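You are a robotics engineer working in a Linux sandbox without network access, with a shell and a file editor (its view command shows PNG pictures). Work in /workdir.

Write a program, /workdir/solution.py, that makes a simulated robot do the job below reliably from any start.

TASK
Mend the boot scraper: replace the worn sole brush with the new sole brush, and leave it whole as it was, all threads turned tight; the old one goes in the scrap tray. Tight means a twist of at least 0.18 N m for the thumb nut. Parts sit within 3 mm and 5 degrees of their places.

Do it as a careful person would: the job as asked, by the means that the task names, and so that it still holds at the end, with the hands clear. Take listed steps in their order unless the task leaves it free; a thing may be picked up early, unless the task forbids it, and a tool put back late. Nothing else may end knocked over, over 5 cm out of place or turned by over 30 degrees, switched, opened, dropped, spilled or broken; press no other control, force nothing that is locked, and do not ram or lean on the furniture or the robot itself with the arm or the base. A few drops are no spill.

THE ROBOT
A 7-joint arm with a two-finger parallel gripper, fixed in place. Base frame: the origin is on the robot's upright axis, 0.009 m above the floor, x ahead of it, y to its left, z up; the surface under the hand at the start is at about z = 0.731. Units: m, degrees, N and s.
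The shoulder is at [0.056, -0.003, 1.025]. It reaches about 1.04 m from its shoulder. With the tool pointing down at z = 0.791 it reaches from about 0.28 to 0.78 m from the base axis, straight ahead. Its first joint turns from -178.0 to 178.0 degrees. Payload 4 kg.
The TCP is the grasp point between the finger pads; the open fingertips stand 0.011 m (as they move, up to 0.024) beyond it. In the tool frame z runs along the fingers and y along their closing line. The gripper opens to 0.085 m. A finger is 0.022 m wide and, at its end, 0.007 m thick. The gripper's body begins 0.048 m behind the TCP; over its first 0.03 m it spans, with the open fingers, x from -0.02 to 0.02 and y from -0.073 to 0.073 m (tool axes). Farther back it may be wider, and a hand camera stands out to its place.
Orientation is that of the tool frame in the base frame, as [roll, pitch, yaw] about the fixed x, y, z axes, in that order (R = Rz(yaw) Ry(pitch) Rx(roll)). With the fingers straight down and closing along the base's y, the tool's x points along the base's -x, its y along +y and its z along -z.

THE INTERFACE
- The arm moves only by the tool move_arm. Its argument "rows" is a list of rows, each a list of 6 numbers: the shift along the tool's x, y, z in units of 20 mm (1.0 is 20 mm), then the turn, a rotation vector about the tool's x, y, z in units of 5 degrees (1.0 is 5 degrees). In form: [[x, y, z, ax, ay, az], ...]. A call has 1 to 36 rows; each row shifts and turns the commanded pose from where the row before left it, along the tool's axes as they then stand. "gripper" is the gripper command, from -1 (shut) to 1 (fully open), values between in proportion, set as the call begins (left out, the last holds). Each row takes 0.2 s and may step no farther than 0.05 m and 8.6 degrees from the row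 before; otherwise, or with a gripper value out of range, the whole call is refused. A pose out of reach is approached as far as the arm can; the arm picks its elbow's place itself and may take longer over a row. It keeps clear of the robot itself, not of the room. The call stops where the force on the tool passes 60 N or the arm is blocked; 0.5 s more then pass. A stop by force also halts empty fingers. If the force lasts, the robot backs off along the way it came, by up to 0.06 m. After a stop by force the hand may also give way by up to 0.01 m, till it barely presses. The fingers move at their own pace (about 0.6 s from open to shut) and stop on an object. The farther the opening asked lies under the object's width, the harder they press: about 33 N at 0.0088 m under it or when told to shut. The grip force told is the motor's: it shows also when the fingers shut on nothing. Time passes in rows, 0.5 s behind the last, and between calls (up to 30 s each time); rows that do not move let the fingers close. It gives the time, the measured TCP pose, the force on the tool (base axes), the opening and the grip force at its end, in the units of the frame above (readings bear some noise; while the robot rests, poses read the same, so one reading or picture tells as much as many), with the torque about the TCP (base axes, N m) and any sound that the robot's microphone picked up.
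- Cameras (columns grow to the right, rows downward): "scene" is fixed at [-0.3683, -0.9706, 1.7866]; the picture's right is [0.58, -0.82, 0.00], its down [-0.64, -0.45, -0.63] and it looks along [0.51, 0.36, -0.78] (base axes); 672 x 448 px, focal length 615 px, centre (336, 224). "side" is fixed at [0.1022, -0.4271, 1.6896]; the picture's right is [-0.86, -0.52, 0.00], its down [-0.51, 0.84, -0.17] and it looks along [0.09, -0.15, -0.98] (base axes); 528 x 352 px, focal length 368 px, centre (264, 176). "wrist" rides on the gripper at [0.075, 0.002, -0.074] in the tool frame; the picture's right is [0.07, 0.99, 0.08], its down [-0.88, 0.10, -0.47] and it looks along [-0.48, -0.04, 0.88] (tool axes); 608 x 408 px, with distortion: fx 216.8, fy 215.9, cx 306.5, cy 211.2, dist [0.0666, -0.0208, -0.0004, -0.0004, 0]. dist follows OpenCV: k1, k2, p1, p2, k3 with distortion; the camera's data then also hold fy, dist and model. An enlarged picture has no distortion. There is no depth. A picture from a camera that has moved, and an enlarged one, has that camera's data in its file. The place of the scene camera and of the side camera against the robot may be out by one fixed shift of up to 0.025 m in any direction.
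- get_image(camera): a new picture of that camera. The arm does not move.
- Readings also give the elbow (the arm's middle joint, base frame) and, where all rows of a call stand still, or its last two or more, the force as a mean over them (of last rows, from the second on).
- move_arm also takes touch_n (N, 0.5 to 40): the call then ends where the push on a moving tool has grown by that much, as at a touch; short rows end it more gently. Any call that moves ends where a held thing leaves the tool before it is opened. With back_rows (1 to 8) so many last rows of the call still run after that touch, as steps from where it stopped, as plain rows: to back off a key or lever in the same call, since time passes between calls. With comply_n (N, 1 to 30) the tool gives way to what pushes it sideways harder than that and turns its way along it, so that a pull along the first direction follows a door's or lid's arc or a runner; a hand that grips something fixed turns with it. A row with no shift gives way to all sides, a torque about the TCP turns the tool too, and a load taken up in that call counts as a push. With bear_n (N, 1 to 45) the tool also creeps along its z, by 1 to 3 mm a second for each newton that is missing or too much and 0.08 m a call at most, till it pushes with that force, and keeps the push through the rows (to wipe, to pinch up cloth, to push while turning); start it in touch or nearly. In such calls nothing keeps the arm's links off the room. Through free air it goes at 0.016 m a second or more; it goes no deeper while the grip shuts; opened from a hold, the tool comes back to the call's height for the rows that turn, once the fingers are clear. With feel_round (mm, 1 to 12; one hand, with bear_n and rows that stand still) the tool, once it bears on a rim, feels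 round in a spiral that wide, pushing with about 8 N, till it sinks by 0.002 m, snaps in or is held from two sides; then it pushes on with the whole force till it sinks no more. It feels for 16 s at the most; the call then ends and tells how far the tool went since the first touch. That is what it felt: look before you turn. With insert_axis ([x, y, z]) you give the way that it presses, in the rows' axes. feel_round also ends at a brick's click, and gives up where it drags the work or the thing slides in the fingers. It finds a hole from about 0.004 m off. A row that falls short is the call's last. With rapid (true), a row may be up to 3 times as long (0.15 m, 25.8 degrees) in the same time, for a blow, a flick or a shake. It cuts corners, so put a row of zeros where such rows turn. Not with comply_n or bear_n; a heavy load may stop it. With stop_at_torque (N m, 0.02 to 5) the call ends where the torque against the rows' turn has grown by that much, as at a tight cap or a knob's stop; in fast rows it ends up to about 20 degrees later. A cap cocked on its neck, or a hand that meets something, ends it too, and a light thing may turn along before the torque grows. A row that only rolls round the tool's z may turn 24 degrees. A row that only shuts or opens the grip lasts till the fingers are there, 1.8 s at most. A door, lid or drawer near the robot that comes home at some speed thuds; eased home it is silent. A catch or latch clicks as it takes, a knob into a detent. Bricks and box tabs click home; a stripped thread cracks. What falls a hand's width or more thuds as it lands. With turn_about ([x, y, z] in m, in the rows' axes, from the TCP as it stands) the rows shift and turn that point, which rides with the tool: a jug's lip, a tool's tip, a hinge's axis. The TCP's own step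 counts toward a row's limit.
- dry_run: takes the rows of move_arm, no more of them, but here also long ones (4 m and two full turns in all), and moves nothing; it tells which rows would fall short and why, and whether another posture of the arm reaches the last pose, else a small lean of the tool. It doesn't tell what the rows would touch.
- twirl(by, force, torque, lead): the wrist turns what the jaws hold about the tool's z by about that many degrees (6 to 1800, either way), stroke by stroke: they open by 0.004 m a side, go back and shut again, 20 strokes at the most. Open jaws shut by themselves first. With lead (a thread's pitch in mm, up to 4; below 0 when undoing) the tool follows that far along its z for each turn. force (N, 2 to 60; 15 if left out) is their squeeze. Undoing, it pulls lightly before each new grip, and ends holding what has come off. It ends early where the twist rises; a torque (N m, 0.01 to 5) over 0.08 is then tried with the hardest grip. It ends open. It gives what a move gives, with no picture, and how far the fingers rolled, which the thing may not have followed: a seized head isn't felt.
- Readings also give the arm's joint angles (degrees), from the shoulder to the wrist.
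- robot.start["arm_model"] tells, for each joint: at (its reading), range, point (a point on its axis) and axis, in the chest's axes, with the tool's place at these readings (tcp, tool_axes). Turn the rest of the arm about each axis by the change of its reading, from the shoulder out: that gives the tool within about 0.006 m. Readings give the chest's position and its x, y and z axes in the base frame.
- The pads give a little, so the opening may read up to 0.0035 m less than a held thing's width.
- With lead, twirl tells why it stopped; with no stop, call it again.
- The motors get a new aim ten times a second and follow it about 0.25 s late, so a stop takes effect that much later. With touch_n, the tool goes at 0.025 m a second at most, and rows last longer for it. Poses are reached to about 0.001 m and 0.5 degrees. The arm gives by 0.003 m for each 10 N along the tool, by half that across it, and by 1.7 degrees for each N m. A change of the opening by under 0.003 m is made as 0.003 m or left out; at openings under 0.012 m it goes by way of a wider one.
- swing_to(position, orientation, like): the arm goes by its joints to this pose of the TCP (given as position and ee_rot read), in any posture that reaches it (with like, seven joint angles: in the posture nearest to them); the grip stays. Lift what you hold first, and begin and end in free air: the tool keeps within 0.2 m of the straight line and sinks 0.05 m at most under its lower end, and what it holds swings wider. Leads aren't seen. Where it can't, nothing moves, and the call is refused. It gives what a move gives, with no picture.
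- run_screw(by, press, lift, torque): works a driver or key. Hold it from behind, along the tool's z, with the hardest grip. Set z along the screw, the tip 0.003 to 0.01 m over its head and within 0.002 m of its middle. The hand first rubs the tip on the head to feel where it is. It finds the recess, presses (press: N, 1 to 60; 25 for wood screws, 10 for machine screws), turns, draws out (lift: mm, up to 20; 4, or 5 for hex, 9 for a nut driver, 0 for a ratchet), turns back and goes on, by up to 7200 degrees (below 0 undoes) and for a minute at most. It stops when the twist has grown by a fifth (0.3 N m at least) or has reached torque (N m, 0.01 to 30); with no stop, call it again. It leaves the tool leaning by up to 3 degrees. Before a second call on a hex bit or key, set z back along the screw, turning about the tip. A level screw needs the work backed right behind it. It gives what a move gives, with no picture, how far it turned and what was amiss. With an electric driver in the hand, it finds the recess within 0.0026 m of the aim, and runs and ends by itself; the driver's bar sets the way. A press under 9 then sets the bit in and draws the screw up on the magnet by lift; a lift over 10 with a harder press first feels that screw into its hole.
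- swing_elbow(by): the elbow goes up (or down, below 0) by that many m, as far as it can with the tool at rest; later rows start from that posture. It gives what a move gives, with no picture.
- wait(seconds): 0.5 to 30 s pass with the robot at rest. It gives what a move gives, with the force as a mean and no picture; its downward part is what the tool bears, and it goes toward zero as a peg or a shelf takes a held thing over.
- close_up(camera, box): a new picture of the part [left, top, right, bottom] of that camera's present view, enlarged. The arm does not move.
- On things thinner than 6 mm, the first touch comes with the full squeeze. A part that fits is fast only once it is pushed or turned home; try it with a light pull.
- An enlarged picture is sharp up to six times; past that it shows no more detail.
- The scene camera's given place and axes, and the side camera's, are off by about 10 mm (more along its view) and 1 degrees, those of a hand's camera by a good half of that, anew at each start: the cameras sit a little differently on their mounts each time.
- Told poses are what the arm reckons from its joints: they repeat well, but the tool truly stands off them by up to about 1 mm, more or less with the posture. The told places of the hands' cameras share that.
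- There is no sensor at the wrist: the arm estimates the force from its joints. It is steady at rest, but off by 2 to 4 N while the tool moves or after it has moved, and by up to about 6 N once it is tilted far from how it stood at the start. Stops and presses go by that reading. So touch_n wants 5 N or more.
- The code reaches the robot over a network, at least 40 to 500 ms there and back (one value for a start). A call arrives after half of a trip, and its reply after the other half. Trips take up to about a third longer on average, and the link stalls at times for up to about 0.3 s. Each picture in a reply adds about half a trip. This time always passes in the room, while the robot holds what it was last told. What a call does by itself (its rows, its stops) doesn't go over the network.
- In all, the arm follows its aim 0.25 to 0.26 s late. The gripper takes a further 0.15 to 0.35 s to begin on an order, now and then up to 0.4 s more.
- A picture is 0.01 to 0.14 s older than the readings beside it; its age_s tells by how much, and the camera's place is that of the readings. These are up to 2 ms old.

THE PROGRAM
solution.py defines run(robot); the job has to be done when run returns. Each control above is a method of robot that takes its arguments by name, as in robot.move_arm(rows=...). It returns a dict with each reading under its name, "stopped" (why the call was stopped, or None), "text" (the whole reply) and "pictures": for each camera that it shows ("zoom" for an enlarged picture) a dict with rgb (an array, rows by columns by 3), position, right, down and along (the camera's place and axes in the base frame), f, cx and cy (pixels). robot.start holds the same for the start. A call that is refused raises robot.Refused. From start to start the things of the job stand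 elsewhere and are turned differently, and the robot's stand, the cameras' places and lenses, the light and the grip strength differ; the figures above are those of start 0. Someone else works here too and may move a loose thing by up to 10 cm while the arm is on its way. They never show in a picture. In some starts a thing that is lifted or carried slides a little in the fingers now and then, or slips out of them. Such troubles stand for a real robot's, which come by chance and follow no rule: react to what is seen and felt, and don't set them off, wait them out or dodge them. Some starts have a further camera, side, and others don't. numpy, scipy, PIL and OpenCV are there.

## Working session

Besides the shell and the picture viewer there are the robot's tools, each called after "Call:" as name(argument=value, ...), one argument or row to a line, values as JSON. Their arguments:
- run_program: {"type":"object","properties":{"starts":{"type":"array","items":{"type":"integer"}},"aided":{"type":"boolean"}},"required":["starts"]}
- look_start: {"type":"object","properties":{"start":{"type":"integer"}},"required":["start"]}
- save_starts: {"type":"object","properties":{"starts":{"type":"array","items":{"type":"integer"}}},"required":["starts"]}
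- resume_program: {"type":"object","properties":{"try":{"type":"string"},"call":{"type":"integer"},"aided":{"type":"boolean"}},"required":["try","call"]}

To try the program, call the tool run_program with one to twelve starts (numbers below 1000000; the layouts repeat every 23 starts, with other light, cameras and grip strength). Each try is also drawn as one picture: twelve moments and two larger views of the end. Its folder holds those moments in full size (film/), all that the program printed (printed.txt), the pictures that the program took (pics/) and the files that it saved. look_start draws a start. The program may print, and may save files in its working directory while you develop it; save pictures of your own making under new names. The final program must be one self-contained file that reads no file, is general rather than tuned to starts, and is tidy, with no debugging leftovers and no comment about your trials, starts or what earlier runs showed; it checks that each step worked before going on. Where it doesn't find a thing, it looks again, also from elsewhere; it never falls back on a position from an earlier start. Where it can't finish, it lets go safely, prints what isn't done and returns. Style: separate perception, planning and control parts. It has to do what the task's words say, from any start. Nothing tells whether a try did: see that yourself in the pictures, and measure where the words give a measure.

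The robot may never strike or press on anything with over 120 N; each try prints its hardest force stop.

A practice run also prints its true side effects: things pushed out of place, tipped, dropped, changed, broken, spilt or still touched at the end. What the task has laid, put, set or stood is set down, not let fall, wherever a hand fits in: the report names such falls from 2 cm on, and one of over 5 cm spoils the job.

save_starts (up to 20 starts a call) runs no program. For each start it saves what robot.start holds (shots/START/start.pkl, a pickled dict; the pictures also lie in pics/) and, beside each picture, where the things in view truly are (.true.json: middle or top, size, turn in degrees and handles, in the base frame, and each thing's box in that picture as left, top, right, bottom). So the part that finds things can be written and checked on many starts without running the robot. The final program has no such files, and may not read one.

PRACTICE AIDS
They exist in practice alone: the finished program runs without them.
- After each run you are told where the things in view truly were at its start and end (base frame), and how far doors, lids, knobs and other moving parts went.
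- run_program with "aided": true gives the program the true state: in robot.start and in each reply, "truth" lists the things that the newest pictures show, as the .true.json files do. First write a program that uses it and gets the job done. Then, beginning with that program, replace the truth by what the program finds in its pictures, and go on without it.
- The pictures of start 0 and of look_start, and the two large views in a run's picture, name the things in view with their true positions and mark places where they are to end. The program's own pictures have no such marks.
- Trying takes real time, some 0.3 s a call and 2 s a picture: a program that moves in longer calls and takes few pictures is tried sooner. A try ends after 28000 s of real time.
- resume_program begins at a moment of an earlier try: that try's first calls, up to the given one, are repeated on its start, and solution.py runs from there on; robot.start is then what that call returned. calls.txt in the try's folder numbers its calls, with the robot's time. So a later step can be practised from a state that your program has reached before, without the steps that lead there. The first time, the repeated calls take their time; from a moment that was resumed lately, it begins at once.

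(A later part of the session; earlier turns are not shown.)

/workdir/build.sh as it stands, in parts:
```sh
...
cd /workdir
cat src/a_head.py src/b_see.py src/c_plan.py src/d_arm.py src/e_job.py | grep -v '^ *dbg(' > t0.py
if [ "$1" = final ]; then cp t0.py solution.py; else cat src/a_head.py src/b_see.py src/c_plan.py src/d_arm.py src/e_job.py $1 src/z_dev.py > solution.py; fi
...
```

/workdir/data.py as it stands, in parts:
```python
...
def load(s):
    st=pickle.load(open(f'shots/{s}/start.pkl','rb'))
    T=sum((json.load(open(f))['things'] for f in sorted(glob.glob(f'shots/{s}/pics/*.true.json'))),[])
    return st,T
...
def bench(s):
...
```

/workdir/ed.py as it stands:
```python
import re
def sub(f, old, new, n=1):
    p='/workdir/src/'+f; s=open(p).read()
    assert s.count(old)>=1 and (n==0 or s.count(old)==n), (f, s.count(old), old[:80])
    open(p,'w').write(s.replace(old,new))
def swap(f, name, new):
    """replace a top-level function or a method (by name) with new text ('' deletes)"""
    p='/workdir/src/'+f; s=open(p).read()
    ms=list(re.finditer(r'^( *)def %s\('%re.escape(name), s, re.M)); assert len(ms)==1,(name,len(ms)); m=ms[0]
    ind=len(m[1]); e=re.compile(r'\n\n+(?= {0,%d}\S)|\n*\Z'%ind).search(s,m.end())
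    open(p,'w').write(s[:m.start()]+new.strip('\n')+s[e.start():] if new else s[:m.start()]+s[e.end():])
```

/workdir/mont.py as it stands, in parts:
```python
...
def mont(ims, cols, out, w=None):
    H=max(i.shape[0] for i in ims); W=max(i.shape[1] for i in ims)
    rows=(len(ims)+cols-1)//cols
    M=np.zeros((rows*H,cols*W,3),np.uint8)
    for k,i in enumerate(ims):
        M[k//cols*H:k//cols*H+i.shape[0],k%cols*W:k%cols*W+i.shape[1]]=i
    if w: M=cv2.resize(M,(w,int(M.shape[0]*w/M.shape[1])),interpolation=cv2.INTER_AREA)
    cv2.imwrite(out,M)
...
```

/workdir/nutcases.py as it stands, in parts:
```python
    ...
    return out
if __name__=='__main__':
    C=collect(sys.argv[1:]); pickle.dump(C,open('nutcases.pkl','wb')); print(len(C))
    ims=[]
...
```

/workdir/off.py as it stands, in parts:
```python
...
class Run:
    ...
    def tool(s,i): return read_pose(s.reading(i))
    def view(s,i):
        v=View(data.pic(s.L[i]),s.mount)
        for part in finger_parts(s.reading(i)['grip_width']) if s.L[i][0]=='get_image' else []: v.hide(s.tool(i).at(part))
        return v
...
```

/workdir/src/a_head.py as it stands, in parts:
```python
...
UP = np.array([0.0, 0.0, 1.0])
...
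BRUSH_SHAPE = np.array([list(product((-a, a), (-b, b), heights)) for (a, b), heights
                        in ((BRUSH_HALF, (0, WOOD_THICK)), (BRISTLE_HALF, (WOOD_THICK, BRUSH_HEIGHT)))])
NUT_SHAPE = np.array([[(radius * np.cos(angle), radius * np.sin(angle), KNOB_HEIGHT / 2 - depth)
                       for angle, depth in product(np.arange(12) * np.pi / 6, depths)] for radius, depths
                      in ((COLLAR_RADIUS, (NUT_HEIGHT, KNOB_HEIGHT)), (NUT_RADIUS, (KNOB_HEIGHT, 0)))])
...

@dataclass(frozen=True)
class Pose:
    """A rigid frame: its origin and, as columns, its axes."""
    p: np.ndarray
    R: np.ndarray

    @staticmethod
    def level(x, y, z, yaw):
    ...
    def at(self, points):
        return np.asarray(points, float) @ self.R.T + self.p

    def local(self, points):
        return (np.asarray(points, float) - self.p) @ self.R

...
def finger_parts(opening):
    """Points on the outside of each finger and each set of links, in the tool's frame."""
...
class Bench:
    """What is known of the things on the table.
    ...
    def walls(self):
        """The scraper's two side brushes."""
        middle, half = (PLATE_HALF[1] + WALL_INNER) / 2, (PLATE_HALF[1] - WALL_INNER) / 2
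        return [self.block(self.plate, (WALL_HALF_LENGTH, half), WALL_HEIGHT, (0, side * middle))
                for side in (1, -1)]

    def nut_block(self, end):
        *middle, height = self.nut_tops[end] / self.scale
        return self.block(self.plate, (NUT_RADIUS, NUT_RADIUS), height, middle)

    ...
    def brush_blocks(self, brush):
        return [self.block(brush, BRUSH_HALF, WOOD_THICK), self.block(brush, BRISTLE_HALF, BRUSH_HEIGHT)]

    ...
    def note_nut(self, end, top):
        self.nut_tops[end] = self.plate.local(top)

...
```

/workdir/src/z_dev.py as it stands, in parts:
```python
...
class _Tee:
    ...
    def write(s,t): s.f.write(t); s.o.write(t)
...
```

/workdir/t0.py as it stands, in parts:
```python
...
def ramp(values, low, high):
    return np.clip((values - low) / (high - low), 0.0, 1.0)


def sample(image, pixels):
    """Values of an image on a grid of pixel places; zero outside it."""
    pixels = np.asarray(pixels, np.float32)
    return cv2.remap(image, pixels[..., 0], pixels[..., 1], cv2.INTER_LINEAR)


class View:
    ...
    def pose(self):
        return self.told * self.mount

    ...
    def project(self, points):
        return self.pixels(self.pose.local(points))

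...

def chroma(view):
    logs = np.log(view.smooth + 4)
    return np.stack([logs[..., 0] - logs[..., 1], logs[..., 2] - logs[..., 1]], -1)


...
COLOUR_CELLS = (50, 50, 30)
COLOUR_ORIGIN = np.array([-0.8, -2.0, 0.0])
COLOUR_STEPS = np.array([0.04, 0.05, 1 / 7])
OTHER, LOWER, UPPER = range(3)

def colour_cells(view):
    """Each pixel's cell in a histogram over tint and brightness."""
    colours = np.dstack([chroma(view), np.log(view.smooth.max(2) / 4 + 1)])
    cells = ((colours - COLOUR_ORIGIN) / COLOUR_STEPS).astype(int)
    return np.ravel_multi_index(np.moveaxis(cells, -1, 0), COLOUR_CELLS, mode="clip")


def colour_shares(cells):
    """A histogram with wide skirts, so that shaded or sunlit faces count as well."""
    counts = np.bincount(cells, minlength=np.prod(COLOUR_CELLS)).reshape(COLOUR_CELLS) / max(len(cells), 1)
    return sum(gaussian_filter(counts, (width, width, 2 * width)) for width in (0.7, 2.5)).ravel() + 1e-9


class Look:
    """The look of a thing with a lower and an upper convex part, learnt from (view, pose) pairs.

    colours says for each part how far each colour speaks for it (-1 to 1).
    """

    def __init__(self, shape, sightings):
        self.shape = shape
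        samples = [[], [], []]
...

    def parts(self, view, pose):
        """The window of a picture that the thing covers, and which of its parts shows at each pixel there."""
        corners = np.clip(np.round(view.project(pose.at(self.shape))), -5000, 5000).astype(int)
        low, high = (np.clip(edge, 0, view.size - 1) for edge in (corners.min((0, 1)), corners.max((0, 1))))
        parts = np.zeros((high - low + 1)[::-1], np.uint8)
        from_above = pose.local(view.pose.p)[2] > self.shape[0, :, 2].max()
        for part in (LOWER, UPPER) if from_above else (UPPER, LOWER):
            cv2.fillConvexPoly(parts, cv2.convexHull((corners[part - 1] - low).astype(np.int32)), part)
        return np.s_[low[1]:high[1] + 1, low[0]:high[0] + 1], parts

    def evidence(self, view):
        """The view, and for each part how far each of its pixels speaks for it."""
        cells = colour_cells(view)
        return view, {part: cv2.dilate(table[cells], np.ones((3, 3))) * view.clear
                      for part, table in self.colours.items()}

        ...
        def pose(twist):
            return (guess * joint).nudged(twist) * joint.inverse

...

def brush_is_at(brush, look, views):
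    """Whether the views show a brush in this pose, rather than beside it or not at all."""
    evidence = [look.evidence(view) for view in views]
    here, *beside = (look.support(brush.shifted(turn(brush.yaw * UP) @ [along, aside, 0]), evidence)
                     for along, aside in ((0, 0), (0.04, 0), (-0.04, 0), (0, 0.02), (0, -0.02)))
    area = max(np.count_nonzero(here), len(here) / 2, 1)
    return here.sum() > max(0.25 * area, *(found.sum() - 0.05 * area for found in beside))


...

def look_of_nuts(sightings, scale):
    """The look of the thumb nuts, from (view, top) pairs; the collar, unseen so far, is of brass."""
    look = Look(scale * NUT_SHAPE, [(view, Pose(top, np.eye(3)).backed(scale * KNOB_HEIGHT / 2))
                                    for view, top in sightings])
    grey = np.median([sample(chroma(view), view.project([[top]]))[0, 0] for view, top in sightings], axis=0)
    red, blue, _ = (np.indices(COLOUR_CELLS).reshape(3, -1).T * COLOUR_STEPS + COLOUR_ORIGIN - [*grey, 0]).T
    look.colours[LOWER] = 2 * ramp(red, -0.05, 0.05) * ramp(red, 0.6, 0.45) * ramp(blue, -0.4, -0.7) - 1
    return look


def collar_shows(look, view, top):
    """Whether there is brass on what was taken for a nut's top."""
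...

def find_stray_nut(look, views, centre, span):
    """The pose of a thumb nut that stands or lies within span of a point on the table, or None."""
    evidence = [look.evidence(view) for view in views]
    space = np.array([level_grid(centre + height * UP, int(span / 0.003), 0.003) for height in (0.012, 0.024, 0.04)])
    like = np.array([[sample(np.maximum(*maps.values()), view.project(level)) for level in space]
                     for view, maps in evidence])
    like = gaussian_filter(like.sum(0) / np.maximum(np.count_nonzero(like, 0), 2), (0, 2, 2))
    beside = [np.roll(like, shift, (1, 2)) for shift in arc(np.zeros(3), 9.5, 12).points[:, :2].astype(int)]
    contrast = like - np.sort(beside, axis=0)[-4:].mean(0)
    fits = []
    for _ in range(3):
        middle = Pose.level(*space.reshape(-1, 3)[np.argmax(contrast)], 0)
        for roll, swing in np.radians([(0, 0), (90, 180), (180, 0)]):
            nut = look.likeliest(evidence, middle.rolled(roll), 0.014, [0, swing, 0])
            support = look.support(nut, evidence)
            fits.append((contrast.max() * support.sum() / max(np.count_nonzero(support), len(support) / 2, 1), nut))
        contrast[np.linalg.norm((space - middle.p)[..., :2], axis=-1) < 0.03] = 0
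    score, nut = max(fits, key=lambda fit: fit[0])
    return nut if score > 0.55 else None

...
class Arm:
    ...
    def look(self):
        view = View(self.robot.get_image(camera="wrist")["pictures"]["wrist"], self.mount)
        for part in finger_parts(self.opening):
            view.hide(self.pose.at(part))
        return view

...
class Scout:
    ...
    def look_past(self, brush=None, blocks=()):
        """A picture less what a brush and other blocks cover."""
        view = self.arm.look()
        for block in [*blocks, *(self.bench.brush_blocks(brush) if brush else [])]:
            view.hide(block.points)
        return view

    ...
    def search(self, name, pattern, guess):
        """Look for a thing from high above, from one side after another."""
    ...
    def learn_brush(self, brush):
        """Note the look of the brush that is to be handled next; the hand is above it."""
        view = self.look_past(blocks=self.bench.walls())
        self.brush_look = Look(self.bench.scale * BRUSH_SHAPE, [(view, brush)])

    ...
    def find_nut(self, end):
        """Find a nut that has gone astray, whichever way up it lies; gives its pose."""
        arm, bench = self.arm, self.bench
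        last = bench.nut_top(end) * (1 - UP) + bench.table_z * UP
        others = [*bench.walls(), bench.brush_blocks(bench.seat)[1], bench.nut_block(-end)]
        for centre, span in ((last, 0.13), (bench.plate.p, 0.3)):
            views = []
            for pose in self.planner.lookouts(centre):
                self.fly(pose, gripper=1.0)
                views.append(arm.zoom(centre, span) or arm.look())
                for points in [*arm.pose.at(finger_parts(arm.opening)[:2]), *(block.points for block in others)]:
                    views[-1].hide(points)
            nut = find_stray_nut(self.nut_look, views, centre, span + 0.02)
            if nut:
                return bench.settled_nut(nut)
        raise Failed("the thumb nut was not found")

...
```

View /workdir/v/a.png

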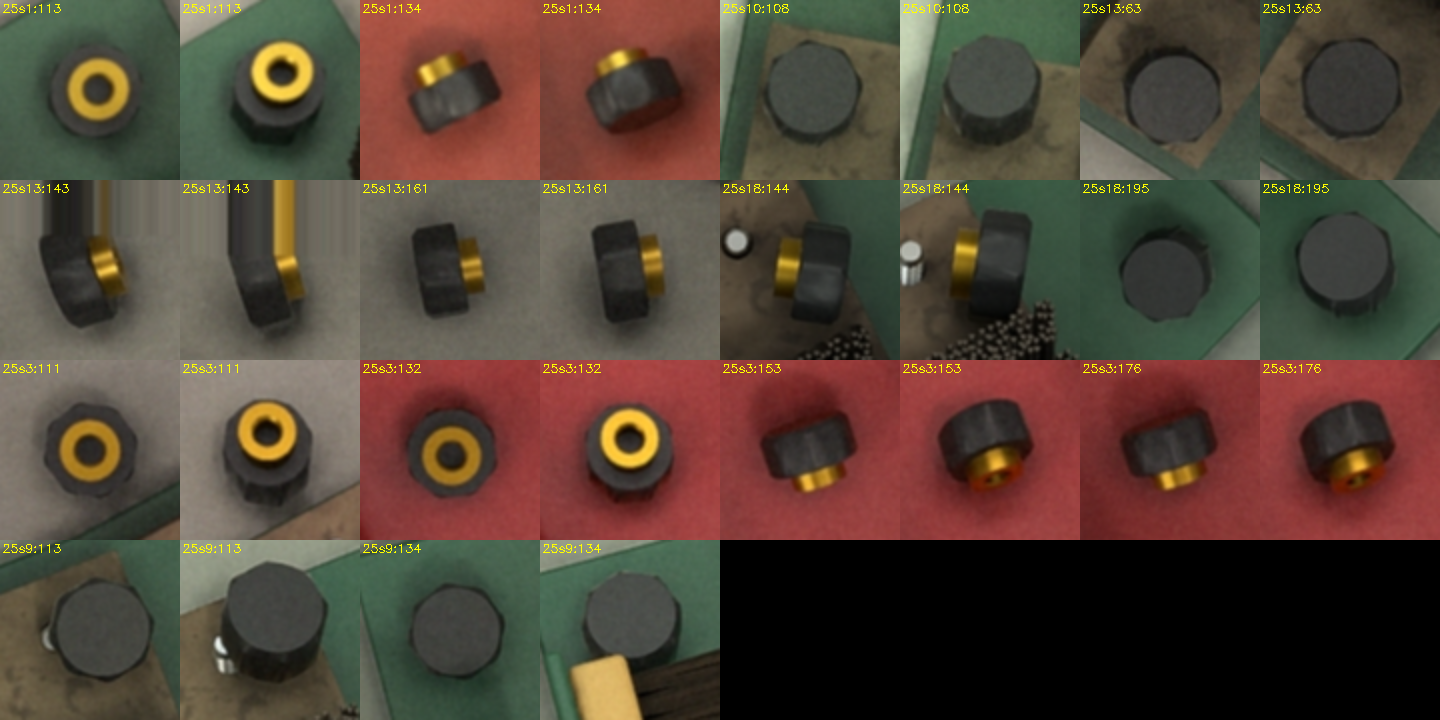

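```bash
cd /workdir && python3 - <<'E'
from ed import *
s=open('src/b_see.py').read()
i=s.index('class Look:'); j=s.index('    def parts(self')
s=s[:i]+'''@dataclass(frozen=True)
class Look:
    """A thing's shape and, for its lower and its upper part, how far each colour speaks for it (-1 to 1)."""
    shape: np.ndarray
    colours: dict

'''+s[j:]
open('src/b_see.py','w').write(s)
sub('b_see.py','def brush_is_at(','''def look_of_brush(view, brush, scale):
    """The look of a brush, from a view of it in a known pose."""
    cells, parts = colour_cells(view), np.zeros(view.clear.shape, np.uint8)
    window, covered = Look(scale * BRUSH_SHAPE, {}).parts(view, brush)
    parts[window] = covered
    shares = [colour_shares(cells[cv2.erode((parts == part) * view.clear, np.ones((5, 5))) > 0])
              for part in (OTHER, LOWER, UPPER)]
    other = 2 * shares[OTHER] + 1e-5
    return Look(scale * BRUSH_SHAPE, {part: (shares[part] - other) / (shares[part] + other) for part in (LOWER, UPPER)})


def brush_is_at(''')
swap('b_see.py','look_of_nuts','''
def look_of_nuts(sightings, scale):
    """The look of the thumb nuts, from (view, top) pairs: a knob about as grey as those tops, on brass."""
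    colours = np.indices(COLOUR_CELLS).reshape(3, -1).T * COLOUR_STEPS
    tops = [sample(view.smooth, view.project([[top]]))[0, 0] for view, top in sightings]
    red, blue, light = (colours - np.median(colours[colour_cells(np.array(tops))], axis=0)).T
    colourful = np.exp(light) * (1 - np.exp(-np.ptp([red, blue, 0 * red], axis=0)))
    knob = ramp(colourful, 0.42, 0.15) * ramp(light, 0.5, 0.15)
    brass = ramp(red, -0.05, 0.05) * ramp(red + 0.4 * blue, 0.45, 0.3) * ramp(blue, -0.4, -0.7)
    return Look(scale * NUT_SHAPE, {LOWER: 2 * brass - 1, UPPER: 2 * knob - 1})
''')
swap('b_see.py','chroma','''
def chroma(rgb):
    logs = np.log(rgb + 4)
    return np.stack([logs[..., 0] - logs[..., 1], logs[..., 2] - logs[..., 1]], -1)
''')
swap('b_see.py','colour_cells','''
def colour_cells(rgb):
    """Each colour's cell in a histogram over tint and brightness."""
    colours = np.concatenate([chroma(rgb), np.log(rgb.max(-1, keepdims=True) / 4 + 1)], -1)
    cells = ((colours - COLOUR_ORIGIN) / COLOUR_STEPS).astype(int)
    return np.ravel_multi_index(np.moveaxis(cells, -1, 0), COLOUR_CELLS, mode="clip")
''')
sub('b_see.py','chroma(view)','chroma(view.smooth)',0)
sub('b_see.py','colour_cells(view)','colour_cells(view.smooth)',0)
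sub('e_job.py','''        view = self.look_past(blocks=self.bench.walls())
        self.brush_look = Look(self.bench.scale * BRUSH_SHAPE, [(view, brush)])''','''        self.brush_look = look_of_brush(self.look_past(blocks=self.bench.walls()), brush, self.bench.scale)''')
sub('e_job.py','''        others = [*bench.walls(), bench.brush_blocks(bench.seat)[1], bench.nut_block(-end)]
''','''        bristles = [bench.brush_blocks(brush)[1] for brush in (bench.seat, bench.loose_brush)]
        others = [*bench.walls(), *bristles, bench.nut_block(-end)]
''')
E
cat > n2.py <<'E'
import sys,time,pickle
from off import *
import t0
from multiprocessing import Pool
src=''.join(open('src/'+f).read() for f in ('a_head.py','b_see.py'))
got=[]
exec(src[src.index('def find_stray_nut'):],dict(vars(t0),dbg=lambda *a:got.append(a)),globals())
def one(c):
    R=Run(c['d']); look=look_of_nuts([(R.view(i),t) for i,t in c['S']],R.scale); b=Bench(); b.plate=c['plate']; b.scale=R.scale; b.tray=c['tray']; b.new_brush=c['new']; b.brushes_swapped=c['swapped']
    ns=[x for x in c['nuts'] if b.plate.local(x['centre'])[0]*c['end']>-.07 or abs(b.plate.local(x['centre'])[1])>.11]
    hide=[*b.walls(),b.brush_blocks(b.seat)[1],b.brush_blocks(b.loose_brush)[1]]
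    for x in c['nuts']:
        if x not in ns: b.note_nut(0,np.array(x['centre'])+.01*UP); hide.append(b.nut_block(0))
    views=[R.view(i) for i in c['idx']]
    for i,v in zip(c['idx'],views):
        for w in hide: v.hide(w.points)
        for p in R.tool(i).at(finger_parts(.085)[:2]): v.hide(p)
    find_stray_nut(look,views,c['centre'],c['span']+.02); _,sc,nut=got[-1]
    T=min(ns,key=lambda x:np.linalg.norm(x['centre']-nut.p),default=None); err=T and (1000*(nut.at([0,0,-.003])-T['centre'])).round().astype(int)
    s=sc.reshape(3,3); k=s.max(1).argmax()
    v,m=look.evidence(views[0]); im=cv2.resize(np.dstack([np.clip(m[UPPER]*127+128,0,255),np.clip(m[UPPER]*127+128,0,255),np.clip(m[LOWER]*255,0,255)]).astype(np.uint8),(304,204))
    return '%s %s %s 2nd %.2f t%d/%s %s'%(c['name'],'W' if c['span']>.2 else '',s[k].round(2),np.sort(s.max(1))[1],round(np.degrees(np.arccos(nut.R[2,2].clip(-1,1)))),T and T['tilt'],err),im
if __name__=='__main__':
    res=Pool(2).map(one,[c for c in pickle.load(open('nutcases.pkl','rb')) if re.search(sys.argv[1] if len(sys.argv)>1 else '',c['name'])])
    print('\n'.join(r[0] for r in res)); mont.mont([r[1] for r in res][-20:],5,'v/a.png')
E
./build.sh; OMP_NUM_THREADS=1 python3 n2.py
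```

```text
_start01  [0.3  0.43 0.64] 2nd 0.00 t180/180 [2 0 3]
_start0-1  [0.99 0.63 0.14] 2nd 0.31 t0/0 [ 2  0 -2]
_start11  [0.63 0.9  0.5 ] 2nd 0.42 t90/90 [0 1 1]
_start1-1  [0.85 0.59 0.19] 2nd 0.27 t0/0 [-1  1  1]
start101  [0.71 0.78 1.5 ] 2nd 0.66 t180/180 [-1  0  0]
start10-1  [0.31 0.28 0.09] 2nd 0.00 t0/90 [  47 -106    2]
start111  [0.77 0.87 1.49] 2nd 0.32 t180/180 [0 1 2]
start11-1  [0.66 0.76 1.54] 2nd 0.43 t180/180 [1 1 2]
start131  [0.89 0.7  0.17] 2nd 0.37 t0/47 [ 1  0 -4]
start13-1  [0.34 0.39 0.48] 2nd 0.41 t180/180 [0 0 4]
start151  [0.78 0.91 1.5 ] 2nd 0.02 t180/180 [-1  1 -1]
start15-1  [0.38 0.33 0.31] 2nd 0.26 t0/None None
_start21  [0.3  0.24 0.08] 2nd 0.29 t0/180 [-19  92  17]
_start2-1  [0.33 0.29 0.25] 2nd 0.31 t0/None None
_start31  [0.41 0.37 0.13] 2nd 0.15 t0/None None
_start3-1  [0.57 1.31 0.61] 2nd 0.38 t90/95 [-1  0  1]
_start51  [0.65 0.45 0.15] 2nd 0.58 t0/0 [-2  2  1]
_start5-1  [0.58 0.68 1.38] 2nd 0.44 t180/180 [-2  0  3]
_start61  [0.46 0.54 0.69] 2nd 0.04 t180/180 [0 1 4]
_start6-1  [0.58 0.66 1.45] 2nd 0.29 t180/180 [0 1 4]
_start81  [0.37 0.33 0.13] 2nd 0.10 t0/None None
_start8-1  [0.29 0.3  0.12] 2nd 0.27 t90/0 [134 -13  -6]
_start91  [0.44 0.88 0.57] 2nd 0.49 t90/90 [-2 -1 -1]
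_start9-1  [0.86 0.6  0.19] 2nd 0.04 t0/0 [-1  0  0]
25s1:113  [0.3  0.35 0.46] 2nd 0.24 t180/180 [-2  0  3]
25s1:134  [ 0.21  0.98 -0.21] 2nd 0.34 t90/90 [ 0 -1  0]
25s1:142 W [ 0.32  0.72 -0.23] 2nd 0.30 t90/90 [ 1  1 -3]
25s10:108  [0.46 0.39 0.11] 2nd 0.32 t0/0 [-2  1  0]
25s13:63  [0.73 0.51 0.16] 2nd 0.39 t0/0 [ 0  0 -1]
25s13:143  [0.51 0.95 0.24] 2nd 0.39 t90/90 [-1  0 -1]
25s13:161  [1.14 1.74 0.46] 2nd 0.57 t90/90 [-1  0 -1]
25s18:144  [0.53 0.81 0.34] 2nd 0.35 t90/90 [1 0 1]
25s18:152 W [1.28 1.25 0.53] 2nd 0.76 t0/90 [-114 -304  -31]
25s18:174  [0.54 0.52 0.11] 2nd 0.54 t0/90 [ -81 -371  -31]
25s18:195  [0.24 0.27 0.13] 2nd 0.06 t90/90 [-118   -1  -24]
25s18:224  [0.3  0.31 0.18] 2nd 0.00 t90/90 [-168 -443   -4]
25s3:111  [0.52 0.7  0.85] 2nd 0.34 t180/180 [1 0 1]
25s3:132  [0.08 0.24 1.08] 2nd 0.26 t180/180 [0 0 2]
25s3:153  [ 0.1   1.04 -0.2 ] 2nd 0.23 t90/90 [0 0 1]
25s3:161 W [ 0.05  1.09 -0.14] 2nd 0.62 t90/90 [ 0  2 -1]
25s3:176  [ 0.11  1.06 -0.18] 2nd 0.37 t90/90 [ 0  0 -1]
25s6:111  [0.15 0.19 0.11] 2nd 0.07 t90/90 [-232 -285    0]
25s6:119 W [0.48 0.49 0.24] 2nd 0.47 t90/90 [-463  -24   11]
25s9:113  [0.77 0.59 0.17] 2nd 0.08 t0/6 [-1  0  1]
25s9:134  [0.79 0.55 0.12] 2nd 0.20 t0/0 [-2  0  2]
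```

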